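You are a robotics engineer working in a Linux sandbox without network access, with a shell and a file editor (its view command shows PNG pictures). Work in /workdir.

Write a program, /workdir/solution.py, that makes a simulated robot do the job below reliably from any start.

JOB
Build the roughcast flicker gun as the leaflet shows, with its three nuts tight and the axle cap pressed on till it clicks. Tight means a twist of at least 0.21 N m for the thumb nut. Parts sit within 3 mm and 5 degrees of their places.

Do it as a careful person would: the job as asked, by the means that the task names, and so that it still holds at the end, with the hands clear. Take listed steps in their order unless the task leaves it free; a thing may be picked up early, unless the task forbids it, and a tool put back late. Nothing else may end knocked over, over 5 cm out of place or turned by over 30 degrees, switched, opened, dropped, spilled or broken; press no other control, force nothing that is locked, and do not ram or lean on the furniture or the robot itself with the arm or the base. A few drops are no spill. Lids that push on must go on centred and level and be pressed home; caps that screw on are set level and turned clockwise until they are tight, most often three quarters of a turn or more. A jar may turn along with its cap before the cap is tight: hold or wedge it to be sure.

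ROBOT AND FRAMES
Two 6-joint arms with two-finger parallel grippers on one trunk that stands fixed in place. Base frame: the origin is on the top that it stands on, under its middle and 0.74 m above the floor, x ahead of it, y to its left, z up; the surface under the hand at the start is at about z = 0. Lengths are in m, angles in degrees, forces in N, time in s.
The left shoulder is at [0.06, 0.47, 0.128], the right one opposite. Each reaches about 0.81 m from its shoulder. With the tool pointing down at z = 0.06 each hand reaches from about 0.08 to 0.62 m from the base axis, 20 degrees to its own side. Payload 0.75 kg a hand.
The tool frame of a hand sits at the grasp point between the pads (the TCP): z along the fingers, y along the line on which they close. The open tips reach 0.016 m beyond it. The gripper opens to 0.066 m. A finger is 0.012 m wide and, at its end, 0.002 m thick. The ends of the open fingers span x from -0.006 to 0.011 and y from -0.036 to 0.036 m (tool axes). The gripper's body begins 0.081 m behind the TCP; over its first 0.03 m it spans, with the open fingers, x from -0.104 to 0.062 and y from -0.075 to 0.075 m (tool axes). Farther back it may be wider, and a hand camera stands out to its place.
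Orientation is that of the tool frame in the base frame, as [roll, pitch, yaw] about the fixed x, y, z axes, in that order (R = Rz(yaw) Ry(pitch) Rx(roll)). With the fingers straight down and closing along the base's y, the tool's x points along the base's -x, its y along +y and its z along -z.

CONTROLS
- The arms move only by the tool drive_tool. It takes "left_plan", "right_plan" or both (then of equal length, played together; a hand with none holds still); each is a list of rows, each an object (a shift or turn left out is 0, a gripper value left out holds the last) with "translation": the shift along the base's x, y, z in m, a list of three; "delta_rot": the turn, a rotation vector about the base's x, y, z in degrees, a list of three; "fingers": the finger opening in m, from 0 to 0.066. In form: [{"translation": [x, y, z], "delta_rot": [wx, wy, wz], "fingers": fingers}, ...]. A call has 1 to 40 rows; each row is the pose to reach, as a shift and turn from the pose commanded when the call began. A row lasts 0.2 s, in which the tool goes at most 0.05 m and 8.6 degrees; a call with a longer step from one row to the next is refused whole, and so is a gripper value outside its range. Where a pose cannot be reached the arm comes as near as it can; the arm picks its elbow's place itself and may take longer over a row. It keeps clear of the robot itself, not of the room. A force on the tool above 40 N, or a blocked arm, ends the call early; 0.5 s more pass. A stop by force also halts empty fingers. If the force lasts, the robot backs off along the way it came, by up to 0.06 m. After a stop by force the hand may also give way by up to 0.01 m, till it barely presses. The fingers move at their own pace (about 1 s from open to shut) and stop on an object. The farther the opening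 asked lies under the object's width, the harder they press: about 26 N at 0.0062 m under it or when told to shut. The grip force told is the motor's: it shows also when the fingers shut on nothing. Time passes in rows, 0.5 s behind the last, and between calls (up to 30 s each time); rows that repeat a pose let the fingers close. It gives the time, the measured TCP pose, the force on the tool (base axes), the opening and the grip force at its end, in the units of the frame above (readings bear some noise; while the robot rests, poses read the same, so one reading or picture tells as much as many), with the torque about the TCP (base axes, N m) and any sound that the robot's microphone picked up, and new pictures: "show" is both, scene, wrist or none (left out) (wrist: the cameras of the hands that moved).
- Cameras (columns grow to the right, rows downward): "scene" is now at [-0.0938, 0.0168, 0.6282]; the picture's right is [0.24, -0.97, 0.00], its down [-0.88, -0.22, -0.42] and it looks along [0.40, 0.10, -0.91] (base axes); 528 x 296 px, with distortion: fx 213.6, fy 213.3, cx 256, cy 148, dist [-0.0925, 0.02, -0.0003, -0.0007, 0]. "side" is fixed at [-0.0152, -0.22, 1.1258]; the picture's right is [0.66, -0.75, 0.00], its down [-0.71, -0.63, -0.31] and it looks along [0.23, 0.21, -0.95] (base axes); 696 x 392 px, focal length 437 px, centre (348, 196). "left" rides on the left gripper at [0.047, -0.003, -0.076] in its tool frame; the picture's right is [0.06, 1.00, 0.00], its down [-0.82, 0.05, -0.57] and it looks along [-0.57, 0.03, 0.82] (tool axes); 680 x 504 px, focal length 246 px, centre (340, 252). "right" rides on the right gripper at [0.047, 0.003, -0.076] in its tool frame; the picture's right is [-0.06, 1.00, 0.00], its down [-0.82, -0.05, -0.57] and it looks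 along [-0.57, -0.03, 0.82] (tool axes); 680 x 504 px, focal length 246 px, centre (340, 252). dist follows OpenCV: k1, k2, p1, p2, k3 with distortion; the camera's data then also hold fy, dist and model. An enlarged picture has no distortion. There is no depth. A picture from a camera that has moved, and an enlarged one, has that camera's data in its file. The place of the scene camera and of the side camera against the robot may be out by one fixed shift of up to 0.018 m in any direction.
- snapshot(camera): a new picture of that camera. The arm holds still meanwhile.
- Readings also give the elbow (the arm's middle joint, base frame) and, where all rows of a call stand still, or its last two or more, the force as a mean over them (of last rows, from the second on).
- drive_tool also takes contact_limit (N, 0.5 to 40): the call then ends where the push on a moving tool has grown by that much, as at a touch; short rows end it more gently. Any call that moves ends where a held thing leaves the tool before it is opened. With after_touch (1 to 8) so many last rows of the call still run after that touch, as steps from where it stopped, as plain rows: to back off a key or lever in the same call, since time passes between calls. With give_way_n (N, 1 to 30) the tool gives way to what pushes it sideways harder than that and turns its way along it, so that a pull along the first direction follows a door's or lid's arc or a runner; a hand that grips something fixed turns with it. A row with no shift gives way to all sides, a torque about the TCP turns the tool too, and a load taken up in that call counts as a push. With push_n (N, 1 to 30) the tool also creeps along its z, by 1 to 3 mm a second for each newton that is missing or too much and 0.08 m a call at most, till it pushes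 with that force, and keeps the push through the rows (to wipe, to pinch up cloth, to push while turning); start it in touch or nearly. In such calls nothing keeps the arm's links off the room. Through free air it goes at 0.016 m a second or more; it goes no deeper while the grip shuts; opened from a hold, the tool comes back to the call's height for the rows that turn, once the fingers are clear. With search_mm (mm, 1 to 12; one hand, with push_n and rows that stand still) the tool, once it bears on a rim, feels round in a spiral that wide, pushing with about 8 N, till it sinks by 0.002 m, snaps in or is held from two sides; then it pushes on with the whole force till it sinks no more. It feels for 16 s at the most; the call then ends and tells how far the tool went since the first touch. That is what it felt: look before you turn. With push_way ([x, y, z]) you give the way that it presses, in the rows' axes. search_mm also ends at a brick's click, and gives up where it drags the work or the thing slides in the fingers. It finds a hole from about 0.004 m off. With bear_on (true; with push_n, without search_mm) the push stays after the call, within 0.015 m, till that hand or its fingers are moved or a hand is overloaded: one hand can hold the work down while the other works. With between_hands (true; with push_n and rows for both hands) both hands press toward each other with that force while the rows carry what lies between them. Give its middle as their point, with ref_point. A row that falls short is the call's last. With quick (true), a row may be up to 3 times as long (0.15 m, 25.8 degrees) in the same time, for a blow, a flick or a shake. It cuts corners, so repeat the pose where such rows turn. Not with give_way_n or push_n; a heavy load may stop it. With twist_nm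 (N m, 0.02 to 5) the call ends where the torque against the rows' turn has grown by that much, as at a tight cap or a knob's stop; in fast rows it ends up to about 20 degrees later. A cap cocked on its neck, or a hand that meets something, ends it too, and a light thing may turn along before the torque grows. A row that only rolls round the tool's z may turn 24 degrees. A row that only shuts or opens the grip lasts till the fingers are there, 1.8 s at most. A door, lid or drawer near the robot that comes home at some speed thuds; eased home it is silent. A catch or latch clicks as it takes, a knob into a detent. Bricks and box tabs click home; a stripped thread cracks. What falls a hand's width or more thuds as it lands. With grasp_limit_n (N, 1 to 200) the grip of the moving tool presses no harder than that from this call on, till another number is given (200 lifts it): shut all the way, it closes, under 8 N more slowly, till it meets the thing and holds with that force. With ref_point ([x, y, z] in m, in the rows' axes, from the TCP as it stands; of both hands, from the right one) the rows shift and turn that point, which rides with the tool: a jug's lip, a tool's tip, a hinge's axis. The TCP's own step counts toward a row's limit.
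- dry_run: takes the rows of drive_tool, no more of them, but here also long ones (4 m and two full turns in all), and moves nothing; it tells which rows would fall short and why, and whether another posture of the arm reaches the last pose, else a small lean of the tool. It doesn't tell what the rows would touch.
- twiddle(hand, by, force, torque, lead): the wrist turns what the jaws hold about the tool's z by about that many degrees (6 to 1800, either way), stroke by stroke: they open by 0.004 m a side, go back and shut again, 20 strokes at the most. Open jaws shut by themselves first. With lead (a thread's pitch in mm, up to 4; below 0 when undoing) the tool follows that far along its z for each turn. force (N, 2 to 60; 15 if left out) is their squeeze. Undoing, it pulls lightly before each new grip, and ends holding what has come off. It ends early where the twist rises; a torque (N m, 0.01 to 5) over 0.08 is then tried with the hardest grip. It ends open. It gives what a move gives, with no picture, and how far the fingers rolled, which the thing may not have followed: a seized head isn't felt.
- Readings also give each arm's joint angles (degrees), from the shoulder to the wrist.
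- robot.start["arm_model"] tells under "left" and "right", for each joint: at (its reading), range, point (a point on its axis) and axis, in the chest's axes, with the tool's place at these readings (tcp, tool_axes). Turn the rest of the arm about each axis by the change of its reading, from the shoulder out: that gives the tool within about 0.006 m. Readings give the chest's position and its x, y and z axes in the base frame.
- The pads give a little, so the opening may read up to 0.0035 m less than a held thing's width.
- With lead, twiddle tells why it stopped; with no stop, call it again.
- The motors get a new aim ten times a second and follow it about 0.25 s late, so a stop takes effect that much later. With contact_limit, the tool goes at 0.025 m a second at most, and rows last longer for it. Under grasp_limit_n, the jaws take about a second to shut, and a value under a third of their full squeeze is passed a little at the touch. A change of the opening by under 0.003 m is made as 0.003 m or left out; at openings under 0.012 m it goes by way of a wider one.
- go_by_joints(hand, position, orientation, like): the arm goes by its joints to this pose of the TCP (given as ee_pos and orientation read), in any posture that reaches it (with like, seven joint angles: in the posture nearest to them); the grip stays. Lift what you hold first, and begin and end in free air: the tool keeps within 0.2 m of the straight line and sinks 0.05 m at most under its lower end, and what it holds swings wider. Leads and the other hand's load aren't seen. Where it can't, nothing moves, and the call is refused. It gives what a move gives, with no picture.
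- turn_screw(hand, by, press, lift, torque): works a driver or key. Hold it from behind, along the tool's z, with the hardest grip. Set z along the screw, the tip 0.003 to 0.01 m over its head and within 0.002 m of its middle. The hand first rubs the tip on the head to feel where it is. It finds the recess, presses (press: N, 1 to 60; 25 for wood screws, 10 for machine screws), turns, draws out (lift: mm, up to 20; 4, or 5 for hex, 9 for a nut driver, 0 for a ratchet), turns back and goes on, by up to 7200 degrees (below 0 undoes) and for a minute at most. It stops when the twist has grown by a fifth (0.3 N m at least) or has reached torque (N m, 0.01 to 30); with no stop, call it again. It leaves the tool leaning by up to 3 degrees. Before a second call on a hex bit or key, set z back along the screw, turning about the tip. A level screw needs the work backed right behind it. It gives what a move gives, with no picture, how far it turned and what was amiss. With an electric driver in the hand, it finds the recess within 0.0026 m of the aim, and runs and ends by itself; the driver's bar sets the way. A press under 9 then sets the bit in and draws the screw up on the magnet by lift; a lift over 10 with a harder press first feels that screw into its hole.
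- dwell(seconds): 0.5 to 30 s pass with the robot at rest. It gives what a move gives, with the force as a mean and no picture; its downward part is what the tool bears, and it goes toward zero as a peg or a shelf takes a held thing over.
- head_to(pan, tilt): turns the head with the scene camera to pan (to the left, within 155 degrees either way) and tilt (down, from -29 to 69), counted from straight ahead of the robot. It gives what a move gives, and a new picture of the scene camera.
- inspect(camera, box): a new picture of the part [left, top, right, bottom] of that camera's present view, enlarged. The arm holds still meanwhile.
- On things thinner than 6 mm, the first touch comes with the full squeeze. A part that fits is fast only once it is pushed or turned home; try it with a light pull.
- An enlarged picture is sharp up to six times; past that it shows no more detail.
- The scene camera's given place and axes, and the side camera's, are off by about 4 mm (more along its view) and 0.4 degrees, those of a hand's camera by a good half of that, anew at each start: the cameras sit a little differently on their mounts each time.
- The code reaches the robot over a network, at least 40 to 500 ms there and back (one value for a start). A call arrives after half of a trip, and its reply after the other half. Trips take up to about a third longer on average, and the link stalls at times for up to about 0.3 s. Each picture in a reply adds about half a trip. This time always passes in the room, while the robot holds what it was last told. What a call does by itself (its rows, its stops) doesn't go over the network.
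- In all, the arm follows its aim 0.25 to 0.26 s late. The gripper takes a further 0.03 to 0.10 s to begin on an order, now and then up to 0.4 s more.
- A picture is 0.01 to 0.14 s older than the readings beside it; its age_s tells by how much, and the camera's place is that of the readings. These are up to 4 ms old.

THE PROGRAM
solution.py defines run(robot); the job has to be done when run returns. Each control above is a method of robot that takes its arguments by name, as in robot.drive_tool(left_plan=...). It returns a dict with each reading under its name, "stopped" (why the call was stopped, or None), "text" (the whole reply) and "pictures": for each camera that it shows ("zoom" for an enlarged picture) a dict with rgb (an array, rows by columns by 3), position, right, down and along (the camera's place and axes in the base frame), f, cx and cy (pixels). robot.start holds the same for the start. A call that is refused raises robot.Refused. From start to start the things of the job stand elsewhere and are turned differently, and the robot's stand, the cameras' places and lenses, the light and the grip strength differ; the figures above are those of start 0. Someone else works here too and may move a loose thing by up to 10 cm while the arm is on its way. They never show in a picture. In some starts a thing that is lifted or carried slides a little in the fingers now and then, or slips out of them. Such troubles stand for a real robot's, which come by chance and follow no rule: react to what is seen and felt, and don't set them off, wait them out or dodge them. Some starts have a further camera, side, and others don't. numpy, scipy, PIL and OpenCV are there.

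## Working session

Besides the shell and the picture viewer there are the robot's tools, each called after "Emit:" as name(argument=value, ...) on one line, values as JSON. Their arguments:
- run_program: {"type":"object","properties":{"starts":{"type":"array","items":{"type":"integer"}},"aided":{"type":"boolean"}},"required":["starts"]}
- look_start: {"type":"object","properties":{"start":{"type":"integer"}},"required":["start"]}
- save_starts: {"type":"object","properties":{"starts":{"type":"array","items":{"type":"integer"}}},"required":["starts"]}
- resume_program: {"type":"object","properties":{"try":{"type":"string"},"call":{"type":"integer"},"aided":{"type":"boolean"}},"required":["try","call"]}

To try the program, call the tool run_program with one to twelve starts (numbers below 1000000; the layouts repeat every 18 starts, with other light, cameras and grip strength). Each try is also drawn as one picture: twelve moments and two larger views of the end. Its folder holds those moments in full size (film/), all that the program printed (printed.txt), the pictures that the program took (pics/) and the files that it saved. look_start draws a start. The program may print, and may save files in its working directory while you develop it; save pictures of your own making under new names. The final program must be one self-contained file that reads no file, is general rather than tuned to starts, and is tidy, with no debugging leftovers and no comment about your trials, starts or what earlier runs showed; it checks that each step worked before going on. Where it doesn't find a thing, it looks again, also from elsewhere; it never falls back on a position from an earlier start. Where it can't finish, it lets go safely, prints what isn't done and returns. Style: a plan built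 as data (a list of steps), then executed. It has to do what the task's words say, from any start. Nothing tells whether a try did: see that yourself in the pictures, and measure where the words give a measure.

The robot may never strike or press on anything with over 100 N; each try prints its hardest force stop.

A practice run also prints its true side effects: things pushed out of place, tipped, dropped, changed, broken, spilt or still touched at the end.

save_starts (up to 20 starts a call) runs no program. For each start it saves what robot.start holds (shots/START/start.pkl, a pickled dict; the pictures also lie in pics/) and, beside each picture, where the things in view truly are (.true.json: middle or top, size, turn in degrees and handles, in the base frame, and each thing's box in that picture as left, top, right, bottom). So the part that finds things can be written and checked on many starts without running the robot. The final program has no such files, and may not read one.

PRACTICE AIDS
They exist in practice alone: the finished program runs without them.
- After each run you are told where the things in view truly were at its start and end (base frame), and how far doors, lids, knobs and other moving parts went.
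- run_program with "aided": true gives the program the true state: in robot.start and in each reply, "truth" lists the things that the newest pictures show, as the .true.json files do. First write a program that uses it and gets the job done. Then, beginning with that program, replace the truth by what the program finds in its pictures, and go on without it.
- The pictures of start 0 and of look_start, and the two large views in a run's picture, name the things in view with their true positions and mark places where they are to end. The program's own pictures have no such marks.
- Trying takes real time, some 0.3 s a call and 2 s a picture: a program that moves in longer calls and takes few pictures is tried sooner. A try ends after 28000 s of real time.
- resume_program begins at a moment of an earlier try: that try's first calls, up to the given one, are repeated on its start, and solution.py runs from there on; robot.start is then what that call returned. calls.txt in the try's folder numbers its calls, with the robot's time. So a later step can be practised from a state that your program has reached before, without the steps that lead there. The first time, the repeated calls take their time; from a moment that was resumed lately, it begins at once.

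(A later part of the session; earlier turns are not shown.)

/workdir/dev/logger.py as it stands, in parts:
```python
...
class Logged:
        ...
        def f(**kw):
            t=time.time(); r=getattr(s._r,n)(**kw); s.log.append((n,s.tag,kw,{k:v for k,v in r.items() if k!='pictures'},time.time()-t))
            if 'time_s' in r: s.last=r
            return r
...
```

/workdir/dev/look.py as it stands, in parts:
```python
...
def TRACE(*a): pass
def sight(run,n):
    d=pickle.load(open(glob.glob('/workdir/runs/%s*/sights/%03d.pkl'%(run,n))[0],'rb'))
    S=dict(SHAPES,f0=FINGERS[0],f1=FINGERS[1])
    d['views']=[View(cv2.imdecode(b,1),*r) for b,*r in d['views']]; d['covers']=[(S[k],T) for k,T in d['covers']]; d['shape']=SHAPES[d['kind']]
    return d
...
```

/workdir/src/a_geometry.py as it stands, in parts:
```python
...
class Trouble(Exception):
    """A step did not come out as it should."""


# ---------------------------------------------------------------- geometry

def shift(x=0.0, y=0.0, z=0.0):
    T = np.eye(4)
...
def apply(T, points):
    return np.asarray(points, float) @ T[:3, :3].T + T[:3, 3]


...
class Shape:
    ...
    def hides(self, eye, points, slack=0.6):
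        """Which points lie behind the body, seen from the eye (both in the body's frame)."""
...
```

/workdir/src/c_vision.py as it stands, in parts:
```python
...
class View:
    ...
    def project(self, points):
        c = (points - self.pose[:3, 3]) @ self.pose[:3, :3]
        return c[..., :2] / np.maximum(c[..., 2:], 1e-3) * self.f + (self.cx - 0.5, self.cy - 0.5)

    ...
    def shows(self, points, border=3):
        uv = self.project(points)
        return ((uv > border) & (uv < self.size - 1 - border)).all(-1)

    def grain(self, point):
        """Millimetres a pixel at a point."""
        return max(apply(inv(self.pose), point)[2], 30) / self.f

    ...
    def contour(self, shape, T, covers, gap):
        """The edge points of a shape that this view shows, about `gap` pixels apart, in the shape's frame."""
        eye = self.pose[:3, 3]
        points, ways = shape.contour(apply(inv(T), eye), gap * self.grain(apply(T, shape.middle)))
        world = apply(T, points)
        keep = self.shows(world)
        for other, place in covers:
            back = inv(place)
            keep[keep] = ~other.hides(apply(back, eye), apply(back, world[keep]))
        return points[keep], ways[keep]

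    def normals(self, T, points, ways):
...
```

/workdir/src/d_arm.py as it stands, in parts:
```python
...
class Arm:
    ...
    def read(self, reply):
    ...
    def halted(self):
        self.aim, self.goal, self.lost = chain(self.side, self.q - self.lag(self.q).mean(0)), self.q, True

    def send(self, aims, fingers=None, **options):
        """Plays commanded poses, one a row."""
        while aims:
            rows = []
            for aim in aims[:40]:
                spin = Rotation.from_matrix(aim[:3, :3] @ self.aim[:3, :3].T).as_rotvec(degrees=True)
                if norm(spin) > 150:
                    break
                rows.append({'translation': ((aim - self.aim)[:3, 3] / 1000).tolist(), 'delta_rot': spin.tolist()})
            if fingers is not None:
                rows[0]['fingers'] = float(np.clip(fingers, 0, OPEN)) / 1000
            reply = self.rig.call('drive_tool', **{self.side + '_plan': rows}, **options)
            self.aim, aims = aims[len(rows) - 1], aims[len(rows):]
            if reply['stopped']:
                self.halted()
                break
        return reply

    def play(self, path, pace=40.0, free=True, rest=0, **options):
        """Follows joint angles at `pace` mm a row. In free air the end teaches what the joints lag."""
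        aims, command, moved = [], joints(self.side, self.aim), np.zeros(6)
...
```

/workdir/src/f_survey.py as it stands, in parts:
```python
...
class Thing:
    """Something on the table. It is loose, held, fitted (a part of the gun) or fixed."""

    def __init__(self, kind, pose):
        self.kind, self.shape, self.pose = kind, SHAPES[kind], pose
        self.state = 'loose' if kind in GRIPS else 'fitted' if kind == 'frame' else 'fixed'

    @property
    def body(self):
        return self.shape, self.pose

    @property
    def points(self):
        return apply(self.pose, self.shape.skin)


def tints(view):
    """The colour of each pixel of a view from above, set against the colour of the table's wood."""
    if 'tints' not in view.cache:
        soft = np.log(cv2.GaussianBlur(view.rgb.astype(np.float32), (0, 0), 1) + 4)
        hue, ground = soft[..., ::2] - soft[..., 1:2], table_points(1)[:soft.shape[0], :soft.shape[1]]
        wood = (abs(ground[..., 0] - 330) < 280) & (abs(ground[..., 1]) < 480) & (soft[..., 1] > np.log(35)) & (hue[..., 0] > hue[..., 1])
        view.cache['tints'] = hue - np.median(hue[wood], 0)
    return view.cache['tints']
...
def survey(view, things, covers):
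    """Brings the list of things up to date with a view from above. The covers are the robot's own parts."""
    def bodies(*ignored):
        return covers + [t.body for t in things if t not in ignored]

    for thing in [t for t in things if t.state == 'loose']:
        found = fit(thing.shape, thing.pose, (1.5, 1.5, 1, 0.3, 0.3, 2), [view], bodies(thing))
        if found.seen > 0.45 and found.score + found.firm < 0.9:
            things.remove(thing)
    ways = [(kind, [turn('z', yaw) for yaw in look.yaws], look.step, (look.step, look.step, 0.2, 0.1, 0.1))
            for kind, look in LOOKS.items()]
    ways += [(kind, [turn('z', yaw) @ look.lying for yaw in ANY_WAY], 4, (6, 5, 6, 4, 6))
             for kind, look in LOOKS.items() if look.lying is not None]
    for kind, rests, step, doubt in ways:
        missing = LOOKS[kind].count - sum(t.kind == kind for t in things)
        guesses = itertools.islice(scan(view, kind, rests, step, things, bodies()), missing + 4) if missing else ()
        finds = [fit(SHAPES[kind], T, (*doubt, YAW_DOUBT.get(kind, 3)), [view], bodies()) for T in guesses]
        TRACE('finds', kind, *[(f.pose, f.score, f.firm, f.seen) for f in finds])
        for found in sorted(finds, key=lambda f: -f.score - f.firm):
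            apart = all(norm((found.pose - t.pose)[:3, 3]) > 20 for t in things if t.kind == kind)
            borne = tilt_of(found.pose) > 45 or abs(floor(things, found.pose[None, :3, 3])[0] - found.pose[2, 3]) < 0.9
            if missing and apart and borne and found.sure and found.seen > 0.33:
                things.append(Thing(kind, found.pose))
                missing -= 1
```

```bash
cd /workdir && cut -c1-150 runs/016_start5/trace.txt | head -120; cat dev/truth.py; cat runs/025_start5/printed.txt | head -20
```

```text
115 176s == first spacer (right (0 0 3 60) (0 0 3 120) 30 18.00 2.90 0.00 0.70) 2.64
120 189s sight#1 spacer <426.8 -357.2 -0.2 y70.0 t0.1> d [ 1.7 -2.3 -0.2  0.1  0.1  0. ] sc 0.82 seen 1.00 sp [0.06 0.09 0.11]
122 193s at grip [ 0.89 -0.96 -1.02  0.02  0.08  0.11]
123 194s shut 28.70 [ 0.78 -0.61  0.45 -0.08 -0.01 -0.06]
126 196s sight#2 spacer <427.1 -356.5 49.6 y69.8 t0.4> d [1.  0.4 0.  0.1 0.1 0. ] sc 0.85 seen 1.00 sp [0.04 0.06 0.05]
126 196s in hand 28.70 [ 0.98  0.4   0.01  0.11  0.08 -0.  ]
129 203s sight#3 spacer <352.5 38.8 189.7 y-24.4 t0.6> d [-0.1 -0.2 -0.1 -0.1  0.1  0. ] sc 0.73 seen 1.00 sp [0.05 0.07 0.05]
129 203s in hand 28.70 [-0.11 -0.21 -0.21 -0.11  0.06  0.  ]
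130 203s sight#4 shaft <355.8 38.2 3.7 y-173.5 t0.2> d [ 0.3 -0.2 -0.7 -0.2  0.   1.2] sc 0.67 seen 0.57 sp [0.18 0.09 0.24]
132 207s above [-0.01 -0.38  3.23 -0.26  0.2  -0.16]
133 208s peck [-1.11  0.67 -6.51 -0.11  0.23  0.31] [0.3 1.4 2.9]
134 214s down [ 0.16 -0.55 16.79 -0.21  0.2  -0.02] [1.5 0.3 3.2] None
138 218s sight#5 spacer <355.4 37.3 25.8 y-22.5 t0.3> d [ 0.2 -0.5  1.1  0.2 -0.1  1. ] sc 0.76 seen 0.40 sp [0.06 0.09 0.24]
138 218s STATE s2 138
138 218s == second wheel (left (0 0 10.50 30) (0 0 10.50 30) 10 30.00 0.50 0.00 1.20) 2.29
143 232s sight#6 wheel <98.2 266.1 0.2 y-1.0 t0.2> d [ 1.2  0.1  0.2  0.1 -0.2  0. ] sc 0.78 seen 1.16 sp [0.14 0.1  0.29]
145 235s at grip [ 0.45 -0.13 -0.03  0.12  0.17 -0.36]
146 237s shut 30.20 [ 0.07 -0.37  0.34  0.1   0.27 -0.46]
149 238s sight#7 wheel <99.2 265.3 51.5 y-1.2 t0.4> d [ 0.6 -0.2 -0.7  0.2 -0.2  0.3] sc 0.69 seen 1.02 sp [0.16 0.11 0.23]
149 238s in hand 30.20 [ 0.57 -0.1  -0.7   0.24 -0.18  0.26]
152 246s sight#8 wheel <356.4 18.4 188.0 y-83.0 t0.7> d [-0.1 -0.1 -0.2  0.1  0.3  0.1] sc 0.70 seen 1.01 sp [0.16 0.11 0.23]
152 246s in hand 30.20 [-0.12 -0.09 -0.16  0.06  0.3   0.12]
153 246s sight#9 shaft <356.3 37.9 3.3 y-175.2 t0.1> d [-0.5  0.4 -0.4  0.2 -0.1 -1.7] sc 0.50 seen 0.43 sp [0.11 0.1  0.41]
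155 250s above [-0.98  0.02 -0.94 -0.21  0.57  0.04]
156 251s peck [ -0.51   0.34 -10.25  -0.12   0.62  -0.02] [ 5.8 -7.   1.7]
157 256s down [-0.34  0.38 30.58  0.12 -0.04  0.1 ] [-1.1  0.6  9.5] None
161 259s sight#10 wheel <355.7 38.3 37.4 y-85.4 t0.3> d [-0.2 -0.4  1.1  0.1 -0.3 -0.1] sc 0.63 seen 0.62 sp [0.14 0.1  0.67]
161 259s STATE s3 161
161 259s == second spacer (right (0 0 3 180) (0 0 3 150) 20 18.00 1.90 0.00 0.70) 0.57
166 272s sight#11 spacer <82.4 -261.2 0.5 y-97.0 t0.1> d [-0.1  2.4  0.5  0.   0.1  0. ] sc 0.86 seen 1.01 sp [0.08 0.02 0.11]
168 275s at grip [-1.36 -0.03 -0.81  0.25 -0.32 -0.01]
169 276s shut 28.70 [-0.87 -0.55  0.03 -0.07 -0.24  0.38]
172 278s sight#12 spacer <82.0 -260.8 53.5 y-96.4 t0.4> d [ 0.1  0.6  0.  -0.   0.1  0. ] sc 0.85 seen 1.01 sp [0.06 0.02 0.06]
172 278s in hand 28.70 [ 0.13  0.56 -0.14 -0.07  0.12 -0.01]
175 286s sight#13 spacer <356.4 38.2 187.9 y-115.1 t0.4> d [ 0. -0. -0. -0. -0.  0.] sc 0.82 seen 1.00 sp [0.06 0.02 0.06]
175 286s in hand 28.70 [ 0.02  0.   -0.05 -0.   -0.02 -0.  ]
176 286s sight#14 shaft <355.5 38.2 3.3 y-175.7 t0.1> d [ 0.8 -0.4  0.  -0.  -0.1 -0.4] sc 0.64 seen 0.49 sp [0.09 0.14 0.25]
178 290s above [-0.58  1.14 -1.37 -0.03 -0.72 -0.05]
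179 292s peck [-0.18  0.66 -2.97 -0.03  0.28 -0.25] [3.4 4.8 1.6]
180 294s peck [ 0.6  -0.54 -8.77 -0.01  0.    0.51] [1.8 2.3 2. ]
181 298s down [ 0.92 -0.2  12.86 -0.09 -0.32 -0.28] [1.8 0.7 2.3] None
185 302s sight#15 spacer <355.3 38.3 56.0 y-118.0 t0.2> d [ 0.1 -0.1  1.7 -0.1  0.1 -2.3] sc 0.72 seen 0.67 sp [0.08 0.02 0.28]
185 302s STATE s4 185
185 302s == third wheel (left (0 0 10.50 15) (0 0 10.50 15) 20 0.00 1.10 0.00 0.00) 0.59
190 319s sight#16 wheel <240.8 -144.3 0.9 y-98.8 t0.2> d [-1.1  2.6  0.9  0.2 -0.2  0.2] sc 0.70 seen 0.97 sp [0.22 0.1  0.3 ]
192 323s at grip [-0.9  -5.    1.35  0.4   0.01  0.49]
193 324s shut 30.70 [-2.97 -3.27  1.47  0.15 -0.71  0.46]
196 326s sight#17 wheel <235.7 -138.8 34.8 y-98.6 t2.6> d [ 0.7 -3.2  0.4 -0.3  0.4  0.2] sc 0.69 seen 1.08 sp [0.22 0.09 0.19]
196 326s in hand 30.70 [ 0.66 -3.27  0.14 -0.31  0.38  0.2 ]
199 333s sight#18 wheel <355.1 17.6 191.0 y-86.0 t0.4> d [-0.   0.1  0.1  0.3  0.1 -0.1] sc 0.76 seen 1.12 sp [0.21 0.08 0.18]
199 333s in hand 30.70 [-0.05  0.08  0.02  0.3   0.14 -0.11]
200 333s sight#19 shaft <355.8 38.7 3.3 y-175.3 t0.2> d [-0.3 -0.6 -0.  -0.2 -0.   0.3] sc 0.63 seen 0.41 sp [0.06 0.11 0.29]
202 337s above [-0.9   0.36  5.47  0.25  0.12 -0.01]
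203 338s peck [-0.2   0.37 -5.12  0.27  0.02 -0.08] [-0.5 -1.6  1. ]
204 342s down [-0.04  0.76  1.45 -0.24 -0.05  0.03] [-1.3  1.   4.5] None
208 346s sight#20 wheel <356.4 37.7 67.6 y-85.4 t0.2> d [ 0.6  0.5  1.4  0.2 -0.1 -0. ] sc 0.71 seen 0.69 sp [0.13 0.07 0.37]
208 346s STATE s5 208
208 346s == third spacer (right (0 0 3 135) (0 0 3 150) 20 0.00 2.00 0.00 0.00) 0.27
213 356s sight#21 spacer <344.3 -470.7 0.0 y-41.0 t0.1> d [ 1.5  1.7  0.  -0.1  0.   0. ] sc 0.85 seen 1.00 sp [0.05 0.06 0.11]
215 360s at grip [ 0.74 -0.07  0.68 -0.08  0.11 -0.  ]
216 361s shut 28.10 [ 0.53  0.2   1.29 -0.04  0.12 -0.19]
219 363s sight#22 spacer <351.1 -471.4 53.8 y-40.8 t0.8> d [-0.   0.   0.   0.1  0.1 -0. ] sc 0.77 seen 0.98 sp [0.05 0.06 0.07]
219 363s in hand 28.10 [-0.13 -0.07 -0.09  0.08  0.08  0.  ]
222 371s sight#23 spacer <354.4 39.5 190.2 y-70.4 t0.2> d [ 0.  -0.  -0.1  0.1  0.  -0. ] sc 0.80 seen 0.98 sp [0.04 0.05 0.06]
222 371s in hand 28.10 [ 0.04 -0.03 -0.1   0.06  0.02  0.  ]
223 371s sight#24 shaft <355.6 38.0 3.1 y-175.8 t0.1> d [ 0.3  0.7 -0.2  0.3 -0.  -0.5] sc 0.62 seen 0.39 sp [0.09 0.13 0.24]
225 374s above [ 0.35  0.13  3.78 -0.35  0.1  -0.18]
226 376s peck [ 0.48 -0.03 -9.84 -0.64 -0.04 -0.23] [4.5 8.1 2.9]
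227 381s down [-0.44  0.21  1.01  0.06  0.37 -0.68] [ 1.8  1.7 10.6] None
231 385s sight#25 spacer <355.5 39.2 85.6 y-71.3 t0.2> d [-0.8  0.1  1.6  0.1  0.1 -0.5] sc 0.70 seen 0.66 sp [0.06 0.06 0.22]
231 385s STATE s6 231
231 385s == fourth wheel (right (0 0 10.50 150) (0 0 10.50 150) 20 0.00 2.50 0.00 0.00) 0.23
235 401s sight#26 wheel <266.7 -285.3 0.1 y-90.4 t0.1> d [-0.7  2.7  0.1  0.   0.1  0.6] sc 0.68 seen 1.08 sp [0.19 0.14 0.3 ]
237 405s at grip [-1.23 -0.03 -0.63 -0.13 -0.06 -0.04]
238 406s shut 30.20 [-0.99  0.13 -0.29 -0.12 -0.06 -0.32]
241 408s sight#27 wheel <267.8 -285.6 50.9 y-90.2 t0.1> d [ 0.2 -0.2 -0.2 -0.2  0.   0.7] sc 0.67 seen 0.91 sp [0.18 0.12 0.19]
241 408s in hand 30.20 [ 0.33 -0.36 -0.34 -0.23  0.01  0.72]
244 428s sight#28 wheel <354.3 39.5 187.4 y-86.2 t0.5> d [ 0.1  0.   0.1  0.  -0.1 -0.4] sc 0.68 seen 0.95 sp [0.19 0.14 0.2 ]
244 428s in hand 30.20 [ 0.06  0.01  0.02  0.01 -0.09 -0.45]
245 428s sight#29 shaft <356.4 37.8 3.1 y158.5 t0.3> d [ -0.8   0.3  -0.    0.1   0.3 -25.7] sc 0.39 seen 0.27 sp [0.14 0.29 0.56]
247 433s above [-0.01 -0.23 -0.38 -0.23 -0.62  0.08]
248 434s peck [-0.2   0.27 -0.4  -0.07  0.44  0.03] [2.8 4.8 9.6]
249 436s peck [-0.1  -0.21 -0.56  0.09  0.72  0.5 ] [3.6 5.3 9.9]
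251 439s above [-0.02 -0.22 -0.43 -0.47 -0.47  0.17]
252 440s peck [-0.23 -0.03 -0.5   0.16  0.66  0.17] [4.8 6.  9. ]
253 443s peck [ 0.12 -0.18 -0.5   0.21  0.74  0.06] [-0.5 -3.   2. ]
255 446s above [ 0.01 -0.52 -1.06  0.32 -0.61  0.  ]
256 447s peck [-0.19 -0.64 -1.03  0.09  0.35  0.16] [4.2 5.4 9.1]
257 449s peck [-0.07 -0.53 -1.07  0.08  0.71  0.39] [ 0.  -0.9  4.4]
262 453s sight#30 wheel <354.6 39.0 190.4 y-111.6 t1.2> d [ 0.2 -0.2  0.1 -0.5 -0.7 -0.2] sc 0.65 seen 0.97 sp [0.19 0.13 0.19]
262 453s in hand 30.20 [ 0.24 -0.18  0.06 -0.54 -0.73 -0.2 ]
263 453s sight#31 shaft <354.5 38.2 2.7 y157.8 t0.1> d [ 1.8  0.3 -0.3 -0.1 -0.2 -0.8] sc 0.40 seen 0.28 sp [0.12 0.19 0.4 ]
265 456s above [ 0.07 -1.84  0.87 -0.18 -0.48  0.03]
266 458s peck [-0.96 -1.79  0.98 -0.1   0.63  0.13] [4.1 7.5 7.1]
267 460s peck [-0.48 -1.58  0.92  0.06  0.91  0.59] [2.1 4.  4.8]
269 463s above [-0.45 -0.25  0.59 -0.35 -0.38 -0.2 ]
270 464s peck [-0.48  0.88 -0.33 -0.    0.8  -0.2 ] [4.9 8.3 6.4]
271 466s peck [-0.49  0.7  -0.41  0.27  0.9   0.41] [3.2 2.7 4.4]
273 469s above [-0.07 -0.59  1.45  0.04 -0.48  0.06]
274 470s peck [-0.51  0.61 -0.34  0.16  0.72  0.13] [4.1 7.7 7.4]
275 473s peck [-0.46  0.86 -0.5   0.14  0.86  0.35] [1.7 1.8 4.4]
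280 476s sight#32 wheel <400.8 11.3 182.4 y-112.0 t0.7> d [ 0.  -0.1 -0.  -0.2  0.1  0.6] sc 0.65 seen 0.94 sp [0.18 0.13 0.18]
280 476s in hand 30.20 [ 0.01 -0.06 -0.01 -0.23  0.12  0.64]
281 476s sight#33 shaft <354.7 38.2 3.2 y177.5 t0.2> d [-0.1 -0.1  0.5  0.1 -0.2 19.8] sc 0.60 seen 0.31 sp [0.04 0.23 0.38]
283 481s above [ 1.35  0.88  4.24 -0.39 -0.28  0.01]
284 482s peck [  0.58  -0.23 -10.07  -0.59  -0.4   -0.15] [5.9 9.  2. ]
285 486s down [-0.69  0.08  0.87 -0.03  0.2  -0.23] [ 1.   1.6 10.5] None
289 490s sight#34 wheel <354.9 38.6 97.2 y-93.6 t0.1> d [ 0.1  0.   1.  -0.1  0.1 -1.1] sc 0.61 seen 0.57 sp [0.13 0.1  0.34]
289 490s STATE s7 289
289 490s == handle (left (0 0 65 135) (0 0 65 45) 20 0.00 0.00 0.00 0.00) 0.41
294 501s sight#35 handle <301.6 353.9 0.2 y-158.0 t0.1> d [-0.9 -0.6  0.2 -0.   0.1  0. ] sc 0.77 seen 0.98 sp [0.11 0.1  0.2 ]
296 505s at grip [-0.59  0.99 -0.92 -0.01 -0.38 -0.36]
297 506s shut 29.90 [-0.46  1.75 -0.55  0.08 -0.37 -0.65]
300 508s sight#36 handle <300.7 354.6 49.7 y-158.4 t0.7> d [-0.5 -0.5 -0.5  0.4 -0.7  0. ] sc 0.72 seen 1.00 sp [0.11 0.11 0.1 ]
300 508s in hand 29.90 [-0.62 -0.48 -0.47  0.36 -0.68  0.  ]
303 514s sight#37 handle <438.1 118.7 157.4 y-175.5 t0.8> d [ 0.  -0.  -0.1 -0.2 -0.2  0. ] sc 0.69 seen 0.99 sp [0.12 0.11 0.1 ]
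303 514s in hand 29.90 [ 0.04 -0.05 -0.24 -0.25 -0.22  0.01]
304 514s sight#38 frame <355.8 38.1 0.2 y-85.1 t0.0> d [-0.1  0.1  0.2 -0.  -0.   0.1] sc 0.78 seen 0.45 sp [0.11 0.12 0.44]
306 518s above [-0.03 -0.35  3.91 -0.02 -0.03  0.21]
307 519s peck [-0.43 -0.07 -6.39 -0.02 -0.03  0.14] [ 0.3 -0.7  1.7]
import json,glob
def truth(st):
    out=[]
    for f in sorted(glob.glob('/workdir/shots/%d/pics/*.true.json'%st)):
        d=json.load(open(f))
        for t in (d if isinstance(d,list) else d.get('things',d)):
            if not any(o['name']==t['name'] and np.allclose(o['centre'],t['centre'],atol=0.002) for o in out): out.append(t)
    return out
KINDS={'flicker gun frame':('frame',(5.5,-4)),'square shaft':('shaft',(0,0)),'spring comb wheel':('wheel',(0,0)),'nylon spacer':('spacer',(0,0)),'flicker bar':('bar',(0,0)),'wooden carrying handle':('handle',(0,0)),'curved hood':('hood',(-10.3,1.2)),'upper side plate':('plate',(5.5,-4)),'crank':('crank',(-30.8,0)),'thumb nut':('nut',(0,0)),'axle cap':('cap',(0,0))}
def seeded(ts):
    return [Thing(KINDS[t['name']][0],upright(t['centre'][0]*1000,t['centre'][1]*1000,t['foot_top_z'][0]*1000,t['yaw'])@shift(*KINDS[t['name']][1])) for t in ts if t['name'] in KINDS]
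wall 183 cpu 9 calls 133
```

```bash
cd /workdir && cat /tmp/t4.py; timeout 500 python3 /tmp/t4.py 016 024 025 2>&1 | cut -c1-400 | tail -40; cut -c1-150 runs/016_start5/trace.txt | sed -n 121,175p
```

```text
exec(open('/workdir/dev/look.py').read())
from collections import defaultdict
R=defaultdict(list)
for run in sys.argv[1:]:
    for f in sorted(glob.glob('/workdir/runs/%s*/sights/*.pkl'%run)):
        n=int(f[-7:-4]); d=sight(run,n)
        g=fit(d['shape'],d['pose'],(0.5,0.5,0.5,0.3,0.3,1),d['views'],d['covers'])
        R[d['kind']].append('%d:%.0f/%.0f/%.1f'%(n,g.score*100,g.firm*100,g.seen))
for k,v in R.items(): print(k,*v)
Traceback (most recent call last):
  File "/tmp/t4.py", line 6, in <module>
    n=int(f[-7:-4]); d=sight(run,n)
                       ~~~~~^^^^^^^
  File "<string>", line 44, in sight
KeyError: 'tip'
308 525s down [-0.76  0.63 -0.06  0.25 -0.2   0.74] [-0.5 -0.3  6.5] None
312 528s sight#39 handle <423.7 128.9 4.7 y-175.4 t0.1> d [-0.4  0.5  0.5  0.   0.1 -0.3] sc 0.70 seen 0.91 sp [0.08 0.08 0.3 ]
312 528s STATE s8 312
312 528s == flicker bar (left (0 0 99 90) (0 0 99 15) 30 12.00 0.80 0.00 0.50) 0.58
316 535s sight#40 bar <380.9 460.8 13.7 y-90.0 t0.1> d [-0.8  0.9 -0.3  0.1  0.  -0. ] sc 0.90 seen 0.89 sp [0.03 0.35 0.35]
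318 539s at grip [-0.61  1.71 -0.32 -0.09 -0.03 -0.35]
319 540s shut 12.80 [-0.51  2.22  0.21 -0.34 -0.03 -0.78]
322 542s sight#41 bar <380.9 460.7 64.6 y-90.5 t0.9> d [-1.1  1.1  0.3  0.4 -0.6  0. ] sc 0.87 seen 0.96 sp [0.03 0.27 0.26]
322 542s in hand 12.80 [-1.12  0.92  0.18  0.37 -0.62  0.  ]
325 550s sight#42 bar <381.7 -3.8 154.8 y-160.0 t0.1> d [-0.1 -0.2  0.4  0.2  0.1 -0. ] sc 0.77 seen 0.97 sp [0.03 0.28 0.27]
325 550s in hand 12.80 [-0.13 -0.26  0.42  0.23  0.08  0.  ]
326 550s sight#43 frame <355.9 38.2 0.3 y-85.1 t0.0> d [-0.1  0.1  0.1  0.1  0.  -0. ] sc 0.84 seen 0.25 sp [0.2  0.05 0.44]
328 554s above [-0.38 -0.34 -1.99 -0.6  -0.31  0.23]
329 555s peck [ -0.27  -0.26 -17.29  -0.79  -0.21  -0.18] [ 5.9 -8.8  1. ]
330 560s down [-0.61  0.15 10.83  0.21 -0.08 -0.02] [-1.6 -1.1  1.9] None
334 562s sight#44 bar <372.9 -18.7 4.7 y-159.8 t0.2> d [-0.2 -0.8  0.4 -0.2 -0.1  0.3] sc 0.68 seen 0.79 sp [0.05 0.36 0.4 ]
334 562s STATE s9 334
334 562s == hood (right (-54.15 -37.91 93 485) (-54.15 -37.91 93 125) 45 0.00 9.20 0.00 0.00) 0.17
339 573s sight#45 hood <415.6 -149.6 -0.8 y-89.5 t0.1> d [-1.   2.6 -0.8 -0.  -0.1 -0.5] sc 0.63 seen 0.62 sp [0.24 0.32 0.19]
341 577s at grip [-4.34  1.57 -0.3  -0.27 -0.5  -0.  ]
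342 578s shut 4.10 [-5.05  0.95  0.44 -0.17 -0.6  -0.  ]
345 580s sight#46 hood <412.6 -150.4 41.6 y-89.0 t0.3> d [-3.   1.4  0.3  0.8  0.8  0.7] sc 0.62 seen 0.30 sp [0.47 0.58 0.28]
345 580s in hand 3.80 [-2.9   1.34 -0.06  0.8   0.8   0.7 ]
348 590s sight#47 hood <354.7 38.7 186.6 y-84.8 t0.3> d [-1.5  1.7  0.2  0.9  0.8  0.6] sc 0.55 seen 0.31 sp [0.53 0.69 0.3 ]
348 590s in hand 3.80 [-1.5   1.7   0.08  0.85  0.79  0.61]
349 590s sight#48 frame <355.9 38.2 0.3 y-85.1 t0.0> d [0. 0. 0. 0. 0. 0.] sc 0.00 seen 0.00 sp [2. 2. 1.]
351 593s above [ 0.11 -0.96 -3.29 -0.65 -0.82 -0.06]
352 595s peck [ -0.17  -0.52 -16.11  -0.48  -0.75   0.07] [ 2.9 11.4  0.1]
353 601s down [-0.34 -1.56 -0.56 -0.57 -0.03 -0.27] [ 0.4 -1.3 -1.6] stopped in row 26 (right hand): the force on the tool changed by as much as was a
356 605s sight#49 hood <355.3 37.9 3.2 y-84.2 t0.2> d [ 0.3 -0.5 -1.  -0.2  0.1  0.9] sc 0.72 seen 0.30 sp [0.32 0.78 0.72]
356 605s STATE s10 356
356 605s == upper plate (left (0 0 9 60) (0 0 9 60) 10 0.00 0.20 0.00 0.00) 0.25
361 615s sight#50 plate <424.8 272.7 0.0 y-89.8 t0.0> d [-1.2  0.8  0.   0.   0.   0.2] sc 0.81 seen 0.82 sp [0.09 0.09 0.12]
363 619s at grip [-1.48 -0.52 -0.55  0.09 -0.39  0.28]
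364 620s shut 34.50 [-0.44  0.14  0.48  0.14 -0.18  0.08]
367 622s sight#51 plate <422.2 274.1 42.6 y-96.8 t1.2> d [-0.4 -0.4 -0.   0.2 -0.2 -6.8] sc 0.71 seen 0.63 sp [0.08 0.09 0.1 ]
367 622s in hand 33.10 [-0.39 -0.53 -0.15  0.23 -0.17 -6.78]
370 632s sight#52 plate <355.0 38.1 188.4 y-85.5 t0.8> d [-0.1 -0.1  0.1 -0.1  0.  -0.2] sc 0.72 seen 0.60 sp [0.08 0.09 0.1 ]
370 632s in hand 33.10 [-0.08 -0.06  0.11 -0.11  0.05 -0.15]
373 632s sight#53 frame <355.9 38.2 0.3 y-85.1 t0.0> d [0. 0. 0. 0. 0. 0.] sc 0.00 seen 0.00 sp [2. 2. 1.]
375 636s above [-0.07  0.49  0.18 -0.39  0.52 -0.09]
376 638s peck [ -0.39   0.38 -11.62  -0.44   0.65   0.06] [  5.9 -10.   -0.6]
377 639s above [-0.44  0.29 -0.62 -0.44  0.65  0.09]
378 640s peck [ -0.5    0.46 -11.13  -0.31   0.47   0.11] [ 6.  -9.2 -2.7]
379 642s down [ 0.35  0.79 -0.14 -0.18  0.07  0.09] [ 0.1 -1.   0.2] stopped in row 4 (left hand): the force on the tool changed by as much as was ask
383 646s sight#54 plate <356.6 38.0 117.3 y-85.1 t0.1> d [ 0.3  0.8 -0.  -0.1  0.   0. ] sc 0.75 seen 0.68 sp [0.1  0.11 0.16]
383 646s STATE s11 383
```

```bash
cd /workdir && python3 - <<'E'
import re
p='src/c_vision.py'; s=open(p).read()
s=s.replace("""    @property
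    def sure(self):
        return self.score + self.firm > 1.02
""","""    @property
    def merit(self):
        return self.score + self.firm

    @property
    def sure(self):
        return self.merit > 1.02

    @property
    def likely(self):
        return self.merit > 0.85


def best_of(*fits):
    return max(fits, key=lambda found: found.merit)
""")
s=s.replace("""        keep = self.shows(world)
        for other, place in covers:
            back = inv(place)
            keep[keep] = ~other.hides(apply(back, eye), apply(back, world[keep]))
        return points[keep], ways[keep]
""","""        keep = self.clear(apply(T, points), covers)
        return points[keep], ways[keep]
""").replace("""        world = apply(T, points)
        keep = self.clear""","""        keep = self.clear""")
s=s.replace("""    def grain(self, point):""","""    def clear(self, points, covers, border=3):
        \"\"\"Which points are in the picture, with none of the covers (shapes with their poses) before them.\"\"\"
        keep = self.shows(points, border)
        keep[keep] = self.rgb[tuple(self.project(points[keep]).astype(int).T[::-1])].any(1)
        for shape, pose in covers:
            keep[keep] = ~shape.hides(apply(inv(pose), self.pose[:3, 3]), apply(inv(pose), points[keep]))
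        return keep

    def grain(self, point):""")
open(p,'w').write(s)
p='src/f_survey.py'; s=open(p).read()
s=s.replace("found.seen > 0.45 and found.score + found.firm < 0.9","found.seen > 0.45 and not found.likely").replace("key=lambda f: -f.score - f.firm","key=lambda f: -f.merit")
s=s.replace("        TRACE('finds', kind, *[(f.pose, f.score, f.firm, f.seen) for f in finds])\n","")
open(p,'w').write(s)
p='src/d_arm.py'; s=open(p).read()
s=s.replace("""            if reply['stopped']:
                self.halted()
                break
        return reply
""","""            if reply['stopped']:
                self.halted()
                if 'left the tool' in reply['stopped']:
                    raise Lost('the %s hand lost what it held' % self.side)
                break
        return reply
""")
open(p,'w').write(s)
p='src/a_geometry.py'; s=open(p).read()
s=s.replace('''    """A step did not come out as it should."""
''','''    """A step did not come out as it should."""


class Lost(Trouble):
    """A part is no longer in the hand."""
''')
open(p,'w').write(s)
E
sed -n '/def contour(self, shape/,/return points/p' src/c_vision.py
sed -i "s/S=dict(SHAPES,f0/S=dict(SHAPES,tip=SHAPES['rod'],f0/; s/d\['shape'\]=SHAPES\[d\['kind'\]\]/d['shape']=S[d['kind']]/" dev/look.py; timeout 500 python3 /tmp/t4.py 016 024 025 2>&1 | cut -c1-600 | tail -40; grep -h -o "the held thing[^\"]\{0,80\}" -r runs/*/trace.txt runs/*/calls.txt | sort | uniq -c | head
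```

```text
    def contour(self, shape, T, covers, gap):
        """The edge points of a shape that this view shows, about `gap` pixels apart, in the shape's frame."""
        eye = self.pose[:3, 3]
        points, ways = shape.contour(apply(inv(T), eye), gap * self.grain(apply(T, shape.middle)))
        keep = self.clear(apply(T, points), covers)
        return points[keep], ways[keep]
spacer 1:83/78/1.0 2:85/72/1.0 3:73/62/1.0 5:74/66/0.4 11:86/80/1.0 12:85/79/1.0 13:82/80/1.0 15:72/66/0.7 21:85/77/1.0 22:77/60/1.0 23:81/74/1.0 25:71/63/0.7
shaft 4:67/52/0.6 9:0/0/0.0 14:64/53/0.5 19:0/0/0.0 24:63/55/0.4 29:0/0/0.0 31:0/0/0.0 33:67/49/0.2
wheel 6:84/76/1.1 7:74/62/1.0 8:74/72/1.0 10:68/65/0.6 16:75/66/1.0 17:72/67/1.0 18:79/77/1.0 20:79/65/0.6 26:73/63/1.0 27:69/60/1.0 28:71/68/1.0 30:67/64/1.0 32:67/63/1.0 34:71/60/0.6
handle 35:77/73/1.0 36:73/67/1.0 37:68/66/1.0 39:70/68/0.9
frame 38:80/75/0.4 43:84/75/0.2 48:0/0/0.0 53:0/0/0.0
bar 40:89/86/1.0 41:87/81/1.0 42:76/75/1.0 44:76/72/0.5
hood 45:62/58/0.6 46:62/47/0.3 47:55/44/0.3 49:72/62/0.3
plate 50:81/71/0.8 51:74/64/0.6 52:73/66/0.6 54:74/70/0.7
nut 1:69/67/1.0 2:71/61/1.0 3:76/73/1.0 5:80/76/1.0 6:80/76/0.9 7:81/77/0.9 8:81/78/0.9 9:80/78/0.9 10:79/77/0.9 11:76/74/0.9 12:76/71/0.9 13:76/69/0.9 14:82/81/1.0 15:80/66/0.9 16:79/65/0.9 18:79/77/0.9 19:81/78/0.9 20:81/75/0.9 21:82/78/0.9 22:82/78/0.9 23:79/74/1.0 24:73/71/0.9 25:73/69/0.9 1:71/68/1.0 2:68/65/1.0 3:73/66/1.0 5:75/72/1.0 6:78/77/1.0 7:76/74/0.9 8:78/75/1.0 9:76/75/1.0 10:79/76/0.9 11:77/75/0.9 12:78/73/0.9 13:79/74/0.9
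tip 4:75/72/0.8 17:72/63/0.7 4:76/74/0.8 17:45/29/0.5
cap 14:74/71/1.0 15:78/66/0.9 16:76/64/0.9 18:76/68/1.0
      1 the held thing left the tool; the commanded pose is now the measured one
      1 the held thing left the tool; the commanded pose is now the measured one None
```

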